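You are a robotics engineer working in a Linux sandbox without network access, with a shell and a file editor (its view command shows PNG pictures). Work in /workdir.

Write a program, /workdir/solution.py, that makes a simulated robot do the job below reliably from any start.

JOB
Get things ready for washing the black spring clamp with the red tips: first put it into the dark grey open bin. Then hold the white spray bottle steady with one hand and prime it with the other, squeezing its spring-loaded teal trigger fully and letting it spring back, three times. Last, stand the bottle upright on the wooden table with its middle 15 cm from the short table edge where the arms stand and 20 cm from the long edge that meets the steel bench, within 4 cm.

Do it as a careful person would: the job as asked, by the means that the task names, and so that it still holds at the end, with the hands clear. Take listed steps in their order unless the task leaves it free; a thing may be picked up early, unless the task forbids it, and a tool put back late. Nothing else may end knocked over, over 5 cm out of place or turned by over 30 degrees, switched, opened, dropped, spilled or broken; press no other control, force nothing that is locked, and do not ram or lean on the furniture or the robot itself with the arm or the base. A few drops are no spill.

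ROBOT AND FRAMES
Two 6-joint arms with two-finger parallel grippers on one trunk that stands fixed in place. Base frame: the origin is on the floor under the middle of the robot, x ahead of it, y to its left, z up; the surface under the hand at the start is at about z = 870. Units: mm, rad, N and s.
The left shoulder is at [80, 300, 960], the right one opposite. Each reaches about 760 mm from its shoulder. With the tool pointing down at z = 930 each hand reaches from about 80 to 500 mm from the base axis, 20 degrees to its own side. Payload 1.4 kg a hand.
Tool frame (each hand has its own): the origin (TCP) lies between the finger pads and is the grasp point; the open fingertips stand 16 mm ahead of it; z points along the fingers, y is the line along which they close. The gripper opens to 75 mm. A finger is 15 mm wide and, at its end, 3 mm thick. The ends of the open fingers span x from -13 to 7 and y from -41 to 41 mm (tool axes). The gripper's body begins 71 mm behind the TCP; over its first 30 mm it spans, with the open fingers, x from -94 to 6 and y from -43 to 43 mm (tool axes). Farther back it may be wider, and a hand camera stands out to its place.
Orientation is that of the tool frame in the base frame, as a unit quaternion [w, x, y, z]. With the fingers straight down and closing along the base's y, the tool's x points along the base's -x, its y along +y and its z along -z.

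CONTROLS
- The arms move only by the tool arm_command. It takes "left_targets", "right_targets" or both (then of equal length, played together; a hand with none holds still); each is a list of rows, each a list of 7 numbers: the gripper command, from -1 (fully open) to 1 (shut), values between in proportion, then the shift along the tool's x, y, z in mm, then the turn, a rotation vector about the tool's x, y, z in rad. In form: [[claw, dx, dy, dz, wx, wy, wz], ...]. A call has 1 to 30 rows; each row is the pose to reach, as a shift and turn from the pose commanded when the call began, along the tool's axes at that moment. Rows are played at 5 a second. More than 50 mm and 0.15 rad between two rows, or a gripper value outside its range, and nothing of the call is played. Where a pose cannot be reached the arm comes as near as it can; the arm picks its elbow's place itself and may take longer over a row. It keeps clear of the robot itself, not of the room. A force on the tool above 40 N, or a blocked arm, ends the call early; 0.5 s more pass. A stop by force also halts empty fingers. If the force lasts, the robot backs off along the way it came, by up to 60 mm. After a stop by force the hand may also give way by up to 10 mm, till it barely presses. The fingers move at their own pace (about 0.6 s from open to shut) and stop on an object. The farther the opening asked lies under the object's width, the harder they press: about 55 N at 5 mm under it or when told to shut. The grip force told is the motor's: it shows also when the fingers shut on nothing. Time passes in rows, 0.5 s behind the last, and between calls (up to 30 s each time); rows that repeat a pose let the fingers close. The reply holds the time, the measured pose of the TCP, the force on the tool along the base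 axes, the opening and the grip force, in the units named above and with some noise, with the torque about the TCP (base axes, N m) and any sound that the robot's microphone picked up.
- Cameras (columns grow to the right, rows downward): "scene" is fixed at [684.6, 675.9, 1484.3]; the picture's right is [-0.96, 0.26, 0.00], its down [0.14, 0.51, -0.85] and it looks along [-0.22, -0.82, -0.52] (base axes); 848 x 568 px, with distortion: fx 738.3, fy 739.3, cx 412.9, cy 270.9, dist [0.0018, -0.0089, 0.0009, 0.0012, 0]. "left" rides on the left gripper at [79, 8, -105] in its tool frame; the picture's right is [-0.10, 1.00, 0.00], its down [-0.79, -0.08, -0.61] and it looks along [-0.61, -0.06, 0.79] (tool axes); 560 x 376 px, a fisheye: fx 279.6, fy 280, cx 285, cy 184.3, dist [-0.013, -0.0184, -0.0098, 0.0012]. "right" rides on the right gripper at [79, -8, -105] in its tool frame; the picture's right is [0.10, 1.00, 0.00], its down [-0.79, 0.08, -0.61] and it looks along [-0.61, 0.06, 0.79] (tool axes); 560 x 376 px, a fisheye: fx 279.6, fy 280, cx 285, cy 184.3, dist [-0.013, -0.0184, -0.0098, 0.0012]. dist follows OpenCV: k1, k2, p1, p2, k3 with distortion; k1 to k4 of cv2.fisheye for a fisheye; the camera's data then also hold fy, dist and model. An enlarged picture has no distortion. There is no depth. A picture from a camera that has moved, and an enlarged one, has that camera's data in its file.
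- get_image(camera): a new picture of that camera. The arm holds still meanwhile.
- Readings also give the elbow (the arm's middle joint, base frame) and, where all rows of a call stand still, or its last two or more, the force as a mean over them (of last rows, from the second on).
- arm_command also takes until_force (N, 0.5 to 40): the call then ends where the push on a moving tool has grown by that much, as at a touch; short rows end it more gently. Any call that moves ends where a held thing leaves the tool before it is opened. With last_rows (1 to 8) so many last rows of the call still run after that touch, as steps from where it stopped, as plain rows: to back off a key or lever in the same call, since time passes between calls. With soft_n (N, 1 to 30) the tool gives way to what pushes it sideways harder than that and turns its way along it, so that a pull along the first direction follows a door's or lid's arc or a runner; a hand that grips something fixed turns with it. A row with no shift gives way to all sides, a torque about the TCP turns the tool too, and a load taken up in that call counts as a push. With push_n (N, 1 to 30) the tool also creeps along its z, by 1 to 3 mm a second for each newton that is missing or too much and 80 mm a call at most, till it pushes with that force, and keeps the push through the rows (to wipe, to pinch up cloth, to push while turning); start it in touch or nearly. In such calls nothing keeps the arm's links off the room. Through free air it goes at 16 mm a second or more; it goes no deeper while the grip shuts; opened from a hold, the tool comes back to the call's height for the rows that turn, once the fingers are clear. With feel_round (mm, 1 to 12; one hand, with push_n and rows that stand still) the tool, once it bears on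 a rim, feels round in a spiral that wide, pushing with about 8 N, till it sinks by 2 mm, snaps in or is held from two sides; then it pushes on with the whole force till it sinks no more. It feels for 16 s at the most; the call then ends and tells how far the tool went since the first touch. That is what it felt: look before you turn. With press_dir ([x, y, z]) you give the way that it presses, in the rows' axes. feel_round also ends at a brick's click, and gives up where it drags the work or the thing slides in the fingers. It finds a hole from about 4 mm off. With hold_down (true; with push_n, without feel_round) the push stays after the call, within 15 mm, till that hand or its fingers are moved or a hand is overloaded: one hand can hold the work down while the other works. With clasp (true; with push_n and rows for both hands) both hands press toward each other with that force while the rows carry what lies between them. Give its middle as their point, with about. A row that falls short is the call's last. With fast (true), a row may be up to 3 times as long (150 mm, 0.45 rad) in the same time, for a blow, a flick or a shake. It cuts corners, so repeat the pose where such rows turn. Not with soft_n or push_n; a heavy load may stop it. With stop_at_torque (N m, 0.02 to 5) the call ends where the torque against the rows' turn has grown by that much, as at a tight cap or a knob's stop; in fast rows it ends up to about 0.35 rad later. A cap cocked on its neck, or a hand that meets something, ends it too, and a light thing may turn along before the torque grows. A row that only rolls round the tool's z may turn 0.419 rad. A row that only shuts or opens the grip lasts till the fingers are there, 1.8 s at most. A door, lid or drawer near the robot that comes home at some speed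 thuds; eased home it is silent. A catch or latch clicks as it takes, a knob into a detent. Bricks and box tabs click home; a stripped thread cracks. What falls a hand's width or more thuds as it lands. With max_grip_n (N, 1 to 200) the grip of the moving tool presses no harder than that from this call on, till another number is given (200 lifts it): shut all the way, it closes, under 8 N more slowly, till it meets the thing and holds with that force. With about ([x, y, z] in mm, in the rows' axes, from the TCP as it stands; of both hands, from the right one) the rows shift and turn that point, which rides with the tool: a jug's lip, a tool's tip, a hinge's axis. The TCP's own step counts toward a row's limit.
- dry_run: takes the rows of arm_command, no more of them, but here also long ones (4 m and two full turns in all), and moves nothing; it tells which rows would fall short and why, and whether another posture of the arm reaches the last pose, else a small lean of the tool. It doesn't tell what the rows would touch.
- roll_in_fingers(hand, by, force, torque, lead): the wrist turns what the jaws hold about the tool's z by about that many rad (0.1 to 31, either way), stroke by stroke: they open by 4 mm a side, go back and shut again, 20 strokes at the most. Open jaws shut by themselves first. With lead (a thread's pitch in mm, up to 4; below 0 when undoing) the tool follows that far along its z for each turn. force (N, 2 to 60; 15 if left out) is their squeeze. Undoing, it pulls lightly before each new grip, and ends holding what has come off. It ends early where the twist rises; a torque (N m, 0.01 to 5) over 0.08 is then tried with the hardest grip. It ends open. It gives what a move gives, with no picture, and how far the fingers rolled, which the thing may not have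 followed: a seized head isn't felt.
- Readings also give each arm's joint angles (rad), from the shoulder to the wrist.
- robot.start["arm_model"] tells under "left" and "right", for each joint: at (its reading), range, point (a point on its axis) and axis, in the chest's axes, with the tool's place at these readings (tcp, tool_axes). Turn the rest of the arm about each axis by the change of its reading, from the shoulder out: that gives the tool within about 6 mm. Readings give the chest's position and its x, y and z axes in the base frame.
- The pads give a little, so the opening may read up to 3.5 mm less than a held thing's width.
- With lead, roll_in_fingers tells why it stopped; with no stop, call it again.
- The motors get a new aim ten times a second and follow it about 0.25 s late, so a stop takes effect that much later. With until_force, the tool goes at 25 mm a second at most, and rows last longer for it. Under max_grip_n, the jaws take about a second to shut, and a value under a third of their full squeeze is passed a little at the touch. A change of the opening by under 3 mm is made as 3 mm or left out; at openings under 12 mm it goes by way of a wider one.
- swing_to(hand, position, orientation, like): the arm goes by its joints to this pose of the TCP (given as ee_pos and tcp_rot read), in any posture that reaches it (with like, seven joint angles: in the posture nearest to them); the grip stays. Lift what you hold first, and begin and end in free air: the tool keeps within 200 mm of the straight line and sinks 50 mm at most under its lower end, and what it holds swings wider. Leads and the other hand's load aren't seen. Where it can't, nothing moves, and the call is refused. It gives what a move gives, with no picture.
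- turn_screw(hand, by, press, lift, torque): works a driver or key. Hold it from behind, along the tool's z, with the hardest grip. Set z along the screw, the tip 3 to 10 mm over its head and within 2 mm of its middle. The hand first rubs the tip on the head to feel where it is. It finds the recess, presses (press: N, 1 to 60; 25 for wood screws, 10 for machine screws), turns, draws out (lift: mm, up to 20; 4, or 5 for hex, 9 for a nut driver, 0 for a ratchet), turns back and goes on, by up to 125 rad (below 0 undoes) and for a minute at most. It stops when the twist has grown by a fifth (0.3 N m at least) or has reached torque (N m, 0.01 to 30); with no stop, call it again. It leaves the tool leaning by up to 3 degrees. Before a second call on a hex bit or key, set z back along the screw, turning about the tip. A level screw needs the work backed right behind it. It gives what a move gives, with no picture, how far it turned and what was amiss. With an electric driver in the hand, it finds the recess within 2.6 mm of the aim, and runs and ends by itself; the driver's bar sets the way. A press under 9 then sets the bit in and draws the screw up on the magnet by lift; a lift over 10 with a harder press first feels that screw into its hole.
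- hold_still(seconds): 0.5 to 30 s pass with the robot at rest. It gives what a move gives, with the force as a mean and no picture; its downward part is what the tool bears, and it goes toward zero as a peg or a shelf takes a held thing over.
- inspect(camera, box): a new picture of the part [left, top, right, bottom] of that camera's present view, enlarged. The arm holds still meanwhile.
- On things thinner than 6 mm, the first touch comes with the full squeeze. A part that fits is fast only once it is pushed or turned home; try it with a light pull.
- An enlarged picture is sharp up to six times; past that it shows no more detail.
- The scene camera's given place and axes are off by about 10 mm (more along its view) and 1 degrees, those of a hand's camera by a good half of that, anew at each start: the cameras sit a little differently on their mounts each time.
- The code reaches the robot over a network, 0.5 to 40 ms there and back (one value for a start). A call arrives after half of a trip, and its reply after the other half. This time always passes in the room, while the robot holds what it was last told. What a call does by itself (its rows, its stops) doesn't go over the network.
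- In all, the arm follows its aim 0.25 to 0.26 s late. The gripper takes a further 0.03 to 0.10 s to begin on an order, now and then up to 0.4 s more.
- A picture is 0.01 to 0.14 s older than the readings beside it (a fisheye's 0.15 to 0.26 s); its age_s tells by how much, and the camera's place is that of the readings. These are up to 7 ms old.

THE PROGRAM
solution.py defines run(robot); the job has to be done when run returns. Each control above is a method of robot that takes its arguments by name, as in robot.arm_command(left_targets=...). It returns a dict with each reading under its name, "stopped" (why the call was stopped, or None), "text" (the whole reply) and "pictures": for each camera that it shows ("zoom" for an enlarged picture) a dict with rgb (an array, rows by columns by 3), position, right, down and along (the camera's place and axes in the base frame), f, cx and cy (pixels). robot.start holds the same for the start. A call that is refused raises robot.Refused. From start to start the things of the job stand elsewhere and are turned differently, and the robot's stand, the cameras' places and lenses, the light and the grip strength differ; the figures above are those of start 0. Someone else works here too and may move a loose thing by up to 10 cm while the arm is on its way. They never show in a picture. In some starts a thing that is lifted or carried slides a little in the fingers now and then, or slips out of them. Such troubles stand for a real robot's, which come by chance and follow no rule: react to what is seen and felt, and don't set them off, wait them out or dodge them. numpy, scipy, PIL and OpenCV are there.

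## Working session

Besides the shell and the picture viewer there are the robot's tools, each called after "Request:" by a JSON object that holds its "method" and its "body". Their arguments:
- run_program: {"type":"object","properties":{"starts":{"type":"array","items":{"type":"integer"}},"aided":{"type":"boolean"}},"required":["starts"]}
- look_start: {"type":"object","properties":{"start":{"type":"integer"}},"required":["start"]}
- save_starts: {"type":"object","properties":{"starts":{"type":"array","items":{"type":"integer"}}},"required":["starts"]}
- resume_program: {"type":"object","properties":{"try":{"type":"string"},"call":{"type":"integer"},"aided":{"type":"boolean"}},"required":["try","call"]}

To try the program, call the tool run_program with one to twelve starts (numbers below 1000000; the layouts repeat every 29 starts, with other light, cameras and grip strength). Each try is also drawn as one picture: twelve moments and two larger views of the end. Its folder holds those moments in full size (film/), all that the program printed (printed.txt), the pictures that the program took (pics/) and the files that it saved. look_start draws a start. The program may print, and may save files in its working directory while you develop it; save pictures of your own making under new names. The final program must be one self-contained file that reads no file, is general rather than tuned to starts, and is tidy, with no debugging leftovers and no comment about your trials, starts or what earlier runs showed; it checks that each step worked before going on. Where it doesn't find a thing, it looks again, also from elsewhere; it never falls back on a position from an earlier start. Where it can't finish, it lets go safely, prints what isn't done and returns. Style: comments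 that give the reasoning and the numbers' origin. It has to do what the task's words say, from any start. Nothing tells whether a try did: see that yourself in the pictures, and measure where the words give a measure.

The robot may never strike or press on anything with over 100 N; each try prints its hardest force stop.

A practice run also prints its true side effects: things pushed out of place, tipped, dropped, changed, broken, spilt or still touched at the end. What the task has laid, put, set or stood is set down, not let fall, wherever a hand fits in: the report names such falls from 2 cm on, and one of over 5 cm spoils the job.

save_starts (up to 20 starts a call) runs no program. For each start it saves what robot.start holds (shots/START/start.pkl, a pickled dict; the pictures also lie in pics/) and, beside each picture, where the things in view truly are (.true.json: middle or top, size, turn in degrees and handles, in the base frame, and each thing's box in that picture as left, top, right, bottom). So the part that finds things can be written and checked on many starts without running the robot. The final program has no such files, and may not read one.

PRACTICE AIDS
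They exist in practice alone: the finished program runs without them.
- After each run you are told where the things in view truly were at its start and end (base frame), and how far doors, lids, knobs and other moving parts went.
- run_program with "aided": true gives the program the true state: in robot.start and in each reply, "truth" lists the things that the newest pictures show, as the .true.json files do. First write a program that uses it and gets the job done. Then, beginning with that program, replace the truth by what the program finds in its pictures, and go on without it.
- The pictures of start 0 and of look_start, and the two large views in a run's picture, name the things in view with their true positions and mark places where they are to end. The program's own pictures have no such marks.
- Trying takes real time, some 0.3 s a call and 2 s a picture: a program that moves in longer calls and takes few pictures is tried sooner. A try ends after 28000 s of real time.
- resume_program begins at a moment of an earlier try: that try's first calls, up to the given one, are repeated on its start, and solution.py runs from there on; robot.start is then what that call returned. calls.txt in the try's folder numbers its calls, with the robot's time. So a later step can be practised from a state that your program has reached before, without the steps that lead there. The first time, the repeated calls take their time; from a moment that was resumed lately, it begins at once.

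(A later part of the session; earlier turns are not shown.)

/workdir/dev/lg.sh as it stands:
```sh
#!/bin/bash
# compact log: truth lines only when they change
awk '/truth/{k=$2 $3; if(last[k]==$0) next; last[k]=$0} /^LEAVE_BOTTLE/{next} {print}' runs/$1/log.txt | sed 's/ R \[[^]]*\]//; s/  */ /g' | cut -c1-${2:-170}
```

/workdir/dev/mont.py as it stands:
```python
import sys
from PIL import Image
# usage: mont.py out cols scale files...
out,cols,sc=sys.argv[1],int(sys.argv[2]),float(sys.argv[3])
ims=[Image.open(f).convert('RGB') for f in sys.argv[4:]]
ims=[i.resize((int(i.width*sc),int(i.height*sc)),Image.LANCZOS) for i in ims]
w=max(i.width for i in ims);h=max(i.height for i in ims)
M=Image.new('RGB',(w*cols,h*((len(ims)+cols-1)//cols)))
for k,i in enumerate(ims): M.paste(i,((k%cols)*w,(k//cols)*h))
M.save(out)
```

```bash
cd /workdir; dev/lg.sh 040_start43 140 | awk '/come down on something/{f=1} f' | grep -E "^ look|NEW|^>>>" | sed 's/bo[?]* [0-9/]*//; s/ err.*\] \[\(.*|\)/ [\1/' | head -44
```

```text
>>> Trouble: the hand has come down on something.
 look 48 scene None  bi 87/91 tu 98/125 bl 99/78 bl 100/65 cl 93/81 
 look 49 scene None  bi 83/242 tu 98/125 bl 99/78 bl 100/73 cl 95/89 
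 look 50 scene None  bi 98/71 tu 98/123 bl 100/77 bl 97/78 cl? 35/12 
 look 51 left clamp  bi 88/272 tu 79/230 bl? 26/47 bl 40/37 cl 57/23 [632 132 870|-72 0 -0]
 NEW clamp [632 132 870|-72 0 -0]
 look 52 left clamp  bi 78/364 cl? 50/10 [632 131 870|-72 -0 0]
 look 53 scene clamp  bi 87/220 tu 98/125 bl 100/77 bl 100/73 cl 95/89 [706 184 870|17 0 -0]
 NEW clamp [706 184 870|17 0 -0]
 look 54 scene None  bi 99/77 tu 98/125 bl 100/77 bl 100/73 cl 95/66 
 look 55 left clamp  bi 89/298 tu 88/223 bl? 21/53 bl 97/39 cl 55/93 [706 184 870|17 -0 0]
 look 56 left clamp  bi 76/161 tu 52/254 bl 44/37 bl 44/72 cl 91/22 [592 127 870|89 -0 0]
 NEW clamp [592 127 870|89 -0 0]
 look 57 left clamp  bi 70/435 bl 100/53 bl 99/125 cl 83/88 [706 186 870|17 0 0]
 NEW clamp [706 186 870|17 0 0]
 look 58 scene None  bi 98/79 tu 97/125 bl 100/77 bl 100/73 cl 93/68 
 look 59 left clamp  bi 88/302 tu 89/223 bl? 27/55 bl 65/37 cl? 43/99 [706 184 870|17 0 0]
 look 60 scene clamp  bi 98/79 tu 97/125 bl 100/77 bl 100/73 cl 93/68 [707 184 870|17 0 0]
 look 61 left clamp  bi 98/210 tu 80/254 bl 72/41 bl 65/68 cl 88/41 [789 199 870|-173 -0 -0]
 NEW clamp [789 199 870|-173 -0 -0]
>>> Trouble: the clamp does not keep still.
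 look 62 scene None  bi 92/104 tu 99/124 bl 100/78 bl 100/68 cl 95/89 
 NEW clamp [707 184 870|17 -0 0]
 look 63 scene None  bi 86/244 tu 99/125 bl 100/78 bl 100/73 cl 95/88 
 look 64 scene None  bi 98/81 tu 98/125 bl 100/78 bl 100/73 cl 94/70 
 look 65 left clamp  bi 89/311 tu 86/224 bl? 26/50 bl 68/34 cl? 43/98 [707 184 870|17 0 -0]
 look 66 scene clamp  bi 98/79 tu 98/125 bl 100/78 bl 100/73 cl 93/70 [707 184 870|17 0 -0]
 look 67 scene None  bi 95/61 tu 99/124 bl 100/78 bl 100/52 cl 91/34 
 look 68 left clamp  bi 89/136 tu 58/201 bl? 25/36 bl 48/57 [707 184 870|17 -0 0]
 look 69 scene clamp  bi 94/61 tu 99/125 bl 100/78 bl 100/52 cl 92/35 [707 184 870|18 -0 0]
>>> Trouble: the left hand does not see the clamp.
 look 70 scene None  bi 91/98 tu 99/125 bl 100/78 bl 100/66 cl 94/88 
 look 71 scene None  bi 85/243 tu 99/125 bl 100/78 bl 100/73 cl 95/88 
 look 72 scene None  bi 98/69 tu 98/125 bl 100/78 bl 97/78 cl? 38/14 
 look 73 left clamp  bi 88/311 tu 86/226 bl? 22/49 bl 67/40 cl 65/25 [632 132 870|-72 0 0]
 NEW clamp [632 132 870|-72 0 0]
 look 74 left clamp  bi 80/440 tu 98/147 cl? 83/12 [633 131 870|-73 0 0]
 look 75 scene clamp  bi 86/212 tu 99/125 bl 100/78 bl 100/73 cl 95/88 [707 184 870|17 0 -0]
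 NEW clamp [707 184 870|17 0 -0]
 look 76 scene None  bi 97/75 tu 98/125 bl 100/78 bl 97/78 cl? 0/2 
 look 77 left clamp  bi 86/286 tu 89/223 bl? 20/50 bl 50/49 cl 100/19 [596 126 870|88 -0 0]
 NEW clamp [596 126 870|88 -0 0]
 look 78 left clamp  bi 70/440 tu? 100/12 bl 98/47 bl 100/125 cl 80/88 [706 185 870|16 0 -0]
 NEW clamp [706 185 870|16 0 -0]
```

```bash
cd /workdir; python3 dev/mont.py /tmp/m.png 2 0.62 runs/040_start43/ov51.jpg runs/040_start43/ov59.jpg runs/040_start43/ov61.jpg runs/040_start43/ov68.jpg
```

```text
(no output)
```

View /tmp/m.png

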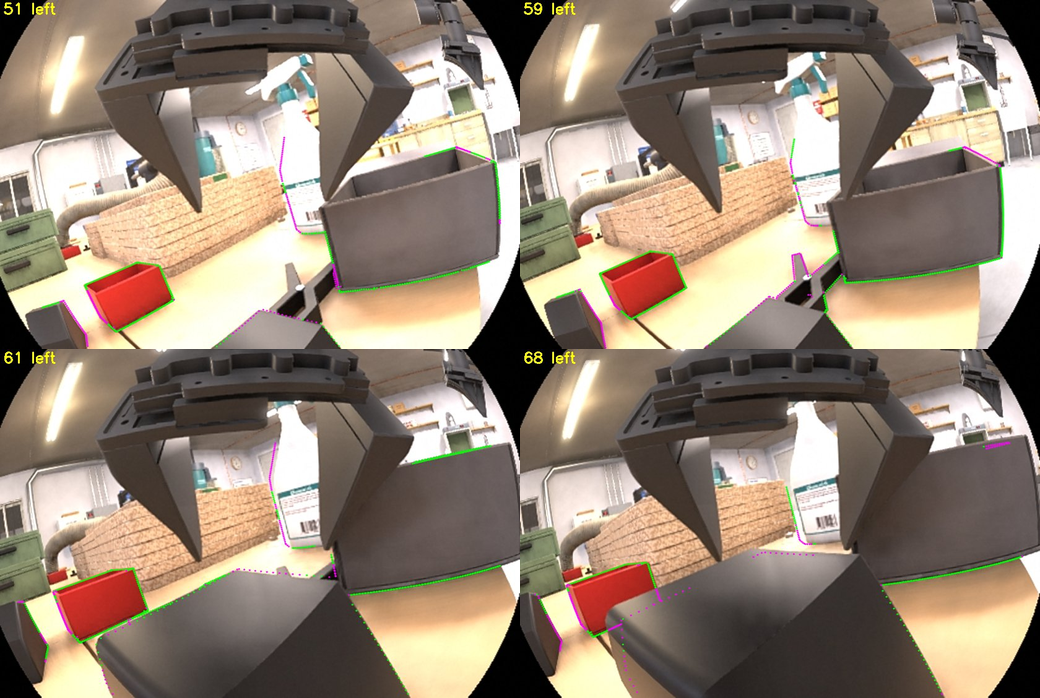

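```bash
cd /workdir; wc -l dev/src/*
```

```text
    16 dev/src/00_head.py
   151 dev/src/10_kin.py
   103 dev/src/20_shapes.py
    34 dev/src/25_models.py
    42 dev/src/27_hand.py
   112 dev/src/30_view.py
   247 dev/src/35_world.py
    40 dev/src/36_table.py
    27 dev/src/37_mount.py
   119 dev/src/40_arm.py
    94 dev/src/42_hand.py
    74 dev/src/45_room.py
   101 dev/src/50_sight.py
   360 dev/src/55_plan.py
   355 dev/src/60_job.py
    37 dev/src/exp_motion.py
  1912 total
```

```bash
cd /workdir; cat dev/src/50_sight.py dev/src/60_job.py
```

```text
# ---------------------------------------------------------------- looking

class Sight:
    """Keeps the world and the hands' errors up to date from pictures."""

    def __init__(self, robot, hands):
        self.robot, self.hands, self.world, self.wood = robot, hands, World(), {}
        self.known = set()  # the things that showed when they were last looked for
        self.world.put("scene", Body(camera_pose(robot.start["pictures"]["scene"])), spread(10, 1))

    def snap(self, camera, carrier, mount):
        view = View(self.robot.get_image(camera=camera)["pictures"][camera], carrier, mount, self.wood.get(camera))
        self.wood[camera] = view.wood
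        return view

    def take(self, hand=None):
        """A new view from a hand or else from the scene camera."""
        world, name = self.world, hand.side if hand else "scene"
        if hand and name in world:
            # The readings' error changes with the posture, by some 3 mm and a degree over a short way.
            distance, angle = gap(world[name], hand.T)
            way = min(distance + 200 * angle, 700)
            world.bodies[name].T = hand.T
            world.loosen(name, spread(2 + 0.015 * way, 0.5 + 0.004 * way))
        elif hand:
            world.put(name, Body(hand.T), spread(8, 3))
        world.screens = []
        for other in self.hands:
            if other is hand:
                world.screens += [(shape, world.bodies[name], T) for shape, T in hand.parts(2, with_camera=False)]
            else:
                world.screens += [(shape, Body(other.T), T) for shape, T in other.parts(6 if hand else 12)]
                world.screens += [(shape, Body(T), np.eye(4)) for shape, T in zip(LINKS, other.kin.links(other.q))]
        return self.snap(name, world.bodies[name], hand.mount if hand else np.eye(4))

    def find(self, view, name):
        """Look for a thing: within 13 cm of its last place if it had one, as others move things by up to 10.
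        If it does not show, it is still reckoned with where it was."""
        world, (shape, key, period) = self.world, THINGS[name]
        before, last = world.snapshot(), [world[name]] if name in world else []
        world.forget(name)
        # More of the outline has to be there for a block, as any dark patch is a little like one, and for a far jump.
        enough = 0.75 if shape is BLOCK else 0.5
        areas = [(np.repeat(T[:2, 3], 2) + [-180, 180, -180, 180], enough) for T in last] + [(WORK_AREA, 0.75 if last else enough)]
        for area, share in areas:
            if world.adopt(view, name, shape, last + world.search(view, shape, key, period, area), share):
                return True
        world.restore(before)
        return False

    def look(self, hand=None, target=None):
        """Take a picture and fit the camera and the things to it. Gives the view and the things that it shows
        where they are now held to be."""
        world, view = self.world, self.take(hand)
        for name in world.things():
            # Anything may have been nudged. The target is to go by this picture more than by earlier ones.
            mm, degrees = (5, 4) if name == target else (0.5, 0.3)
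            world.loosen(name, spread((mm, mm, 0), (0, 0, degrees)))
        before, trusted = world.snapshot(), world.things()
        while True:
            if hand:
                world.align(view, trusted, hand.side)
            world.fit(view, trusted, (12, 9, 6, 4, 3, 3))
            shown = {name: world.support(view, name) for name in trusted}
            shown = {name: share for name, (share, count) in shown.items() if count >= 25}
            worst = min(shown, key=shown.get, default=None)
            if worst is None or shown[worst] > (0.6 if worst == target else 0.4):
                break
            # It has been moved, and must not pull the camera along.
            trusted.remove(worst)
            world.restore(before)
        # A hand on its way to a target sees too little of the other things to find them. It leaves them to the
        # scene camera.
        held = [other.load[0] for other in self.hands if other.load]
        missing = [name for name, (shape, _, _) in THINGS.items() if name not in shown and shape not in held
                   and (name == target or name not in trusted and not (hand and target))]
        astray = set(world.things()) - set(trusted) - set(missing)
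        shown = set(shown) | {name for name in missing if self.find(view, name)}
        self.known = (self.known - set(missing)) | shown
        if hand and shown:
            hand.seen_at(view.carrier.T)
        if astray:
            self.look()
        return view, shown

    def look_at_load(self, hand):
        """Fit the pose of what a hand carries, which may have slid in the fingers. Gives the share of its
        outline that was found."""
        shape, held = hand.load
        world, fingers = World(), Body(hand.T)
        world.put("hand", fingers, spread(0.1, 0.05))
        world.put("load", Body(hand.T @ held, shape), spread(4, 5))
        world.screens = [(hand_shape(round(hand.width), 1, False), fingers, np.eye(4))]
        view = self.snap(hand.side, fingers, hand.mount)
        world.fit(view, ["load"], (20, 16, 12, 9, 6, 4, 3, 3))
        share, count = world.support(view, "load")
        if share > 0.5:
            hand.load = shape, inverse(fingers.T) @ world["load"]
        return share


# ---------------------------------------------------------------- the job
GOAL_TOLERANCE = 20.0  # half of what is allowed; the rest is for the error in finding the edges
STROKES = 3
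TRIES = 7
CLAMP_WEIGHT, BOTTLE_WEIGHT = 1.0, 10.0  # N, from how far they bend the arm
CLAMP_GRIP = 40.0  # N; the fingertips have only a small patch of it to hold on to
DRAG_PRESS = 4.0  # N; enough for the fingertips to hold it better than the table does
HOP_HEIGHT = 10.0  # the bottle is carried this low, so that a slip does no harm
SQUEEZED = 42.0, 53.0  # opening with the trigger home: 63 from collar to trigger, less 12 to 18 of stroke


def lookout(x, y, height=160.0, heading=0.0, dip=1.3):
    """A hand's pose over the near end of the table, from where its camera overlooks it."""
    return pose(aimed(heading, dip), [x, y, TABLE_Z + height])


class Job:
    """The left hand takes the clamp and works the trigger; the right one holds and carries the bottle."""

    def __init__(self, robot):
        self.hands = self.left, self.right = Hand(robot, "left"), Hand(robot, "right")
        self.sight = Sight(robot, self.hands)
        self.world = self.sight.world
        self.plan = Planner(self.world, self.hands)
        self.picked_at = None
        self.at_bottle = []  # the hands whose fingers are round it
        self.drift = np.zeros(2)
        self.strokes = 0

    # ---- getting about

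    def travel(self, hand, T):
        hand.follow(self.plan.route(hand, hand.joints(T)), 22.0 if hand.load else 32.0)

    def park(self, hand):
        self.travel(hand, self.plan.clear_of_all(hand, lookout(410, hand.kin.root[1]), 30))

    def close_in(self, hand, name, planner, stations):
        """Go toward a thing by stations, each a function of the planned pose. At each, look at the thing and
        plan anew; if it has been moved meanwhile, begin again with the first. Gives the last plan."""
        plan, stage, seen = planner(hand), 0, False
        for _ in range(len(stations) + 5):
            if plan.cost > FEASIBLE:
                raise Failed(f"the {hand.side} hand cannot get at the {name}")
            if stage == len(stations):
                if not seen:
                    raise Failed(f"the {hand.side} hand does not see the {name}")
                return plan
            self.travel(hand, stations[stage](plan.pose))
            if hand.load:
                self.check_clamp()
            elif abs(hand.width - plan.opening) > 3:
                hand.grip(plan.opening)
            seen |= self.look_at(hand, name)
            earlier, plan = plan, planner(hand, plan)
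            distance, angle = gap(earlier.pose, plan.pose)
            kept = distance < 25 and angle < 0.25 and abs(plan.opening - earlier.opening) < 3
            stage, seen = (stage + 1, seen) if kept else (0, False)
        raise Failed(f"the {name} does not keep still")

    def set_back(self, hand, back, wanted):
        """A station so far back from a pose, on the level, and then as low as leaves the wanted clearance.
        The load stays over the table, in case it slips."""
        def station(T):
            ahead = T[:2, 2] / np.linalg.norm(T[:2, 2])
            to_edge = (inverse(self.plan.corner) @ T @ hand.load[1])[0, 3]
            way = np.clip((to_edge - 45) / max(ahead[0], 0.1), 0, back)
            return self.plan.clear_of_all(hand, shift(*-way * ahead, 30) @ T, wanted)

        return station

    # ---- looking

    def see(self, hand, name):
        if name not in self.sight.look(hand, name)[1]:
            raise Failed(f"the {name} is not where it was")

    def look_at(self, hand, name):
        """Whether the hand sees a thing. If not, the scene camera has to."""
        seen = name in self.sight.look(hand, name)[1]
        if not seen:
            self.see(None, name)
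        return seen

    def check_unmoved(self, hand, name):
        """A last look before acting on a thing, since it may have been moved while the hand was on its way."""
        planned = self.world[name]
        if name not in self.sight.look(hand, name)[1]:
            self.sight.look(None, name)
        if gap(planned, self.world[name])[0] > 12:
            raise Failed(f"the {name} has been moved")

    def look_from(self, hand, T, name=None):
        self.travel(hand, self.plan.clear_of_all(hand, T, 30))
        return self.sight.look(hand, name)

    def find_corner(self):
        """Measure the table's corner, which the scene camera does not always see."""
        self.right.grip(0)  # shut jaws hide less
        for y, heading in ((-230, 0.1), (-150, 0.1), (-330, 0.0)):
            view, shown = self.look_from(self.right, lookout(410, y, heading=heading))
            corner, clarity = table_corner(self.world, view)
            if shown and clarity > 0.45:
                self.plan.corner = corner
                return self.park(self.right)
        raise Failed("the table's edges do not show")

    def seek(self, name):
        """Unless a thing's place is known, look for it from one place after another."""
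        if name in self.sight.known or name in self.sight.look(target=name)[1]:
            return
        if name == "bottle":  # it is tall and may stand anywhere, so the hand stays short of the table
            places = [(self.right, lookout(350, y, 245, heading, 1.0)) for y, heading in ((-250, 0.1), (-130, -0.1))]
        else:
            places = [(self.left, lookout(470, 240, 220, -0.15, 1.13)), (self.right, lookout(410, -200, 220, 0.4, 1.1)),
                      (self.left, lookout(490, 370, 180, -0.5, 1.05)), (self.left, lookout(430, 100, 190, -0.3, 1.1))]
        for hand, T in places:
            shown = self.look_from(hand, T, name)[1]
            if name in self.sight.known or name != "bottle":
                self.park(hand)
            if name in shown:
                return
        raise Failed(f"the {name} is nowhere to be seen")

    def survey(self):
        self.sight.look()
        for hand in self.hands:
            if hand.T[2, 3] < TABLE_Z + 60:
                hand.swing(hand.raised(hand.q, 80))
        self.find_corner()
        self.look_from(self.left, lookout(500, 240, 190, -0.15, 1.13))

    # ---- the clamp

    def bin_clamp(self):
        self.seek("bottle")
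        self.seek("bin")
        if not self.left.load:
            if self.picked_at and self.clamp_is_in_bin():
                return
            self.seek("clamp")
            self.pick_clamp()
        self.lay_clamp()
        if not self.clamp_is_in_bin():
            raise Failed("the clamp does not show in the bin")

    def pick_clamp(self):
        hand = self.left

        def behind(T):
            return self.plan.clear_of_all(hand, T @ shift(z=-60), 28, up=50)

        while True:
            plan = self.close_in(hand, "clamp", self.plan.pinch_or_drag, (behind, lambda T: hand.above(T, 35)))
            hand.glide(hand.above(plan.pose, 28))
            self.plan.tried.append(plan.choice[:2])
            if hand.lower(plan.pose) > (7 if plan.end is None else 9):
                raise Failed("the hand has come down on something")
            self.check_unmoved(hand, "clamp")
            if plan.end is None:
                return self.pinch_clamp(plan)
            self.drag_clamp(plan)
            self.travel(hand, behind(plan.end))
            self.look_at(hand, "clamp")

    def drag_clamp(self, plan):
        hand, (along, askew, _, (drawn, *_)) = self.left, plan.choice
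        self.plan.drags_left -= 1
        hand.hop(partial(blend, hand.T, plan.end), -DRAG_PRESS, -3)
        self.world.put("clamp", Body(self.plan.dragged(*np.array([[along, askew, 0.8 * drawn]]).T)[0], CLAMP), STANDING)
        hand.swing(hand.raised(hand.q, 50), 12)

    def pinch_clamp(self, plan):
        hand = self.left
        hand.grip(0, CLAMP_GRIP)
        if hand.width < 4:
            hand.grip(plan.opening)
            raise Failed("the jaws have missed the clamp")
        hand.load, hand.weight = (CLAMP, inverse(hand.T) @ self.world["clamp"]), CLAMP_WEIGHT
        self.picked_at = plan
        self.world.forget("clamp")
        self.sight.known.discard("clamp")
        hand.swing(hand.raised(hand.q, 70), 12)

    def check_clamp(self):
        """See that the clamp is still in the jaws, and how it sits there now."""
        if self.left.width < 4:
            raise Failed("the clamp has slipped out")
        self.sight.look_at_load(self.left)

    def lay_clamp(self):
        hand = self.left
        self.check_clamp()
        plan = self.close_in(hand, "bin", self.plan.release, (self.set_back(hand, 110, 30), self.set_back(hand, 40, 20)))
        high = self.bring_down(plan)
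        self.check_unmoved(hand, "bin")
        if high > 12 and self.plan.wall_margin < 12:
            self.plan.wall_margin += 4
            raise Failed("the clamp has come down on the bin's rim")
        self.let_go(plan)

    def bring_down(self, plan):
        self.travel(self.left, self.left.above(plan.pose, 85))
        return self.left.lower(plan.pose)

    def let_go(self, plan):
        hand = self.left
        hand.load, hand.weight = None, 0.0
        hand.grip(plan.opening)
        hand.swing(hand.raised(hand.q, 110), 12)

    def clamp_is_in_bin(self):
        """Whether the red tips show through the bin's opening, to the scene camera or to a hand above it."""
        if red_in_bin(self.world, self.sight.look()[0]):
            return True
        self.left.grip(0)
        self.travel(self.left, self.plan.viewpoint(self.left, self.world["bin"][:3, 3]))
        return red_in_bin(self.world, self.sight.look(self.left, "bin")[0])

    # ---- the bottle

    def reach_for_bottle(self, hand, planner, stand_offs):
        """Bring a hand's open jaws round the bottle, along their own axis."""
        stations = [lambda T: self.plan.clear_of_all(hand, T @ shift(z=-stand_offs[0]), 25)]
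        stations += [lambda T, back=back: T @ shift(z=-back) for back in stand_offs[1:]]
        plan = self.close_in(hand, "bottle", planner, stations)
        self.at_bottle.append(hand)
        hand.glide(plan.pose, 10)
        return plan.pose

    def leave_bottle(self, hand):
        if hand in self.at_bottle:
            hand.grip(FULL_OPENING)
            hand.glide(hand.T @ shift(z=-STAND_OFF - 30))
            self.at_bottle.remove(hand)

    def take_bottle(self):
        hand = self.right
        if hand in self.at_bottle:
            return
        self.seek("bottle")
        hand.settle(self.reach_for_bottle(hand, self.plan.head_grip, (STAND_OFF + 30, 40)))
        self.check_unmoved(hand, "bottle")
        # Gently at first, so that the hand gives way rather than the bottle.
        hand.grip(0, 10)
        hand.grip(0, 200)
        self.check_bottle()

    def check_bottle(self):
        if abs(self.right.width - 2 * HEAD_HALF_WIDTH) > 6:
            raise Failed("the bottle's head is not in the jaws")

    def carry_bottle(self, plan):
        """Stand the held bottle on a spot and let go of it, so that it settles flat on its base."""
        hand, start = self.right, self.right.T
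        if plan.cost > FEASIBLE:
            raise Failed("there is no room for the bottle")
        way, held = partial(self.plan.on_way, shift(*-self.drift) @ plan.pose, plan.choice), inverse(self.world["bottle"]) @ start
        try:
            hand.hop(lambda shares: way(shares) @ held, BOTTLE_WEIGHT, HOP_HEIGHT)
        finally:
            # If it slips out, it stands about as far along the way as the hand has come.
            places = way(np.linspace(0, 1, 40))
            nearest = np.argmin(np.linalg.norm((places @ held - hand.T)[:, :2, 3], axis=1))
            self.world.put("bottle", Body(places[nearest], BOTTLE), STANDING)
            self.sight.known.discard("bottle")
        self.check_bottle()
        self.leave_bottle(hand)
        self.see(hand, "bottle")
        # It hangs a little aslant from the bent wrist and so lands off its spot, much alike each time.
        self.drift = np.clip(self.drift + 0.8 * (self.world["bottle"] - plan.pose)[:2, 3], -15, 15)

    def prime_bottle(self):
        """The bottle stands out of the left hand's reach, so the right one first brings it nearer."""
        self.park(self.left)
        self.take_bottle()
        plan = self.plan.priming_spot(self.right, self.left)
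        if plan:
            self.carry_bottle(plan)
            self.take_bottle()
        hand = self.left
        T = self.reach_for_bottle(hand, self.plan.squeeze, (STAND_OFF + 60, STAND_OFF, 30))
        while self.strokes < STROKES:
            hand.settle(T)
            self.check_bottle()
            # 45 N is well over what a pump takes. This one clicks near the end of its stroke.
            full = "click" in hand.grip(0, 45)["text"] or SQUEEZED[0] < hand.width < SQUEEZED[1]
            self.strokes += full
            hand.grip(FULL_OPENING)
            if not full:
                raise Failed("the trigger has not gone home")
        self.leave_bottle(hand)

    def stand_bottle(self):
        self.park(self.left)
        self.take_bottle()
        plan = self.plan.last_spot(self.right)
        self.carry_bottle(plan)
        self.park(self.right)
        self.sight.known.discard("bottle")
        self.seek("bottle")
        off, meant = (np.linalg.norm(apply(inverse(self.plan.corner), T[:3, 3]) - GOAL) for T in (self.world["bottle"], plan.pose))
        if off > max(GOAL_TOLERANCE, meant + 5):
            raise Failed("the bottle stands off its place")

    # ---- when something goes wrong

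    def recover(self):
        """Get both hands clear and look over the table again."""
        for hand in self.hands:
            self.leave_bottle(hand)
        hand = self.left
        if hand.load:
            hand.grip(0, CLAMP_GRIP)
            if hand.width < 4:
                hand.load, hand.weight = None, 0.0
        if hand.T[2, 3] < TABLE_Z + 120:
            hand.swing(hand.raised(hand.q, TABLE_Z + 130 - hand.T[2, 3]), 12)
        self.sight.look()
        self.seek("bottle")
        for hand in self.hands:
            self.park(hand)
        self.sight.look()

    def give_up(self):
        """A clamp still in hand goes back where it lay."""
        self.recover()
        if self.left.load:
            self.bring_down(self.picked_at)
            self.let_go(self.picked_at)
            self.park(self.left)


def succeeds(*actions):
    try:
        for action in actions:
            action()
    except Failed as trouble:
        print(f"Trouble: {trouble}.")
        return False
    return True


def run(robot):
    job = Job(robot)
    steps = [(job.survey, "finding the table's edges"), (job.bin_clamp, "putting the clamp into the bin"),
             (job.prime_bottle, "priming the bottle"), (job.stand_bottle, "standing the bottle in its place")]
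    for done, (step, _) in enumerate(steps):
        if not (succeeds(step) or any(succeeds(job.recover, step) for _ in range(TRIES - 1))):
            succeeds(job.give_up)
            print("Not done: " + "; ".join(words for _, words in steps[done:]) + ".")
            return
    print("Done: the clamp is in the bin, and the bottle is primed and stands in its place.")
```

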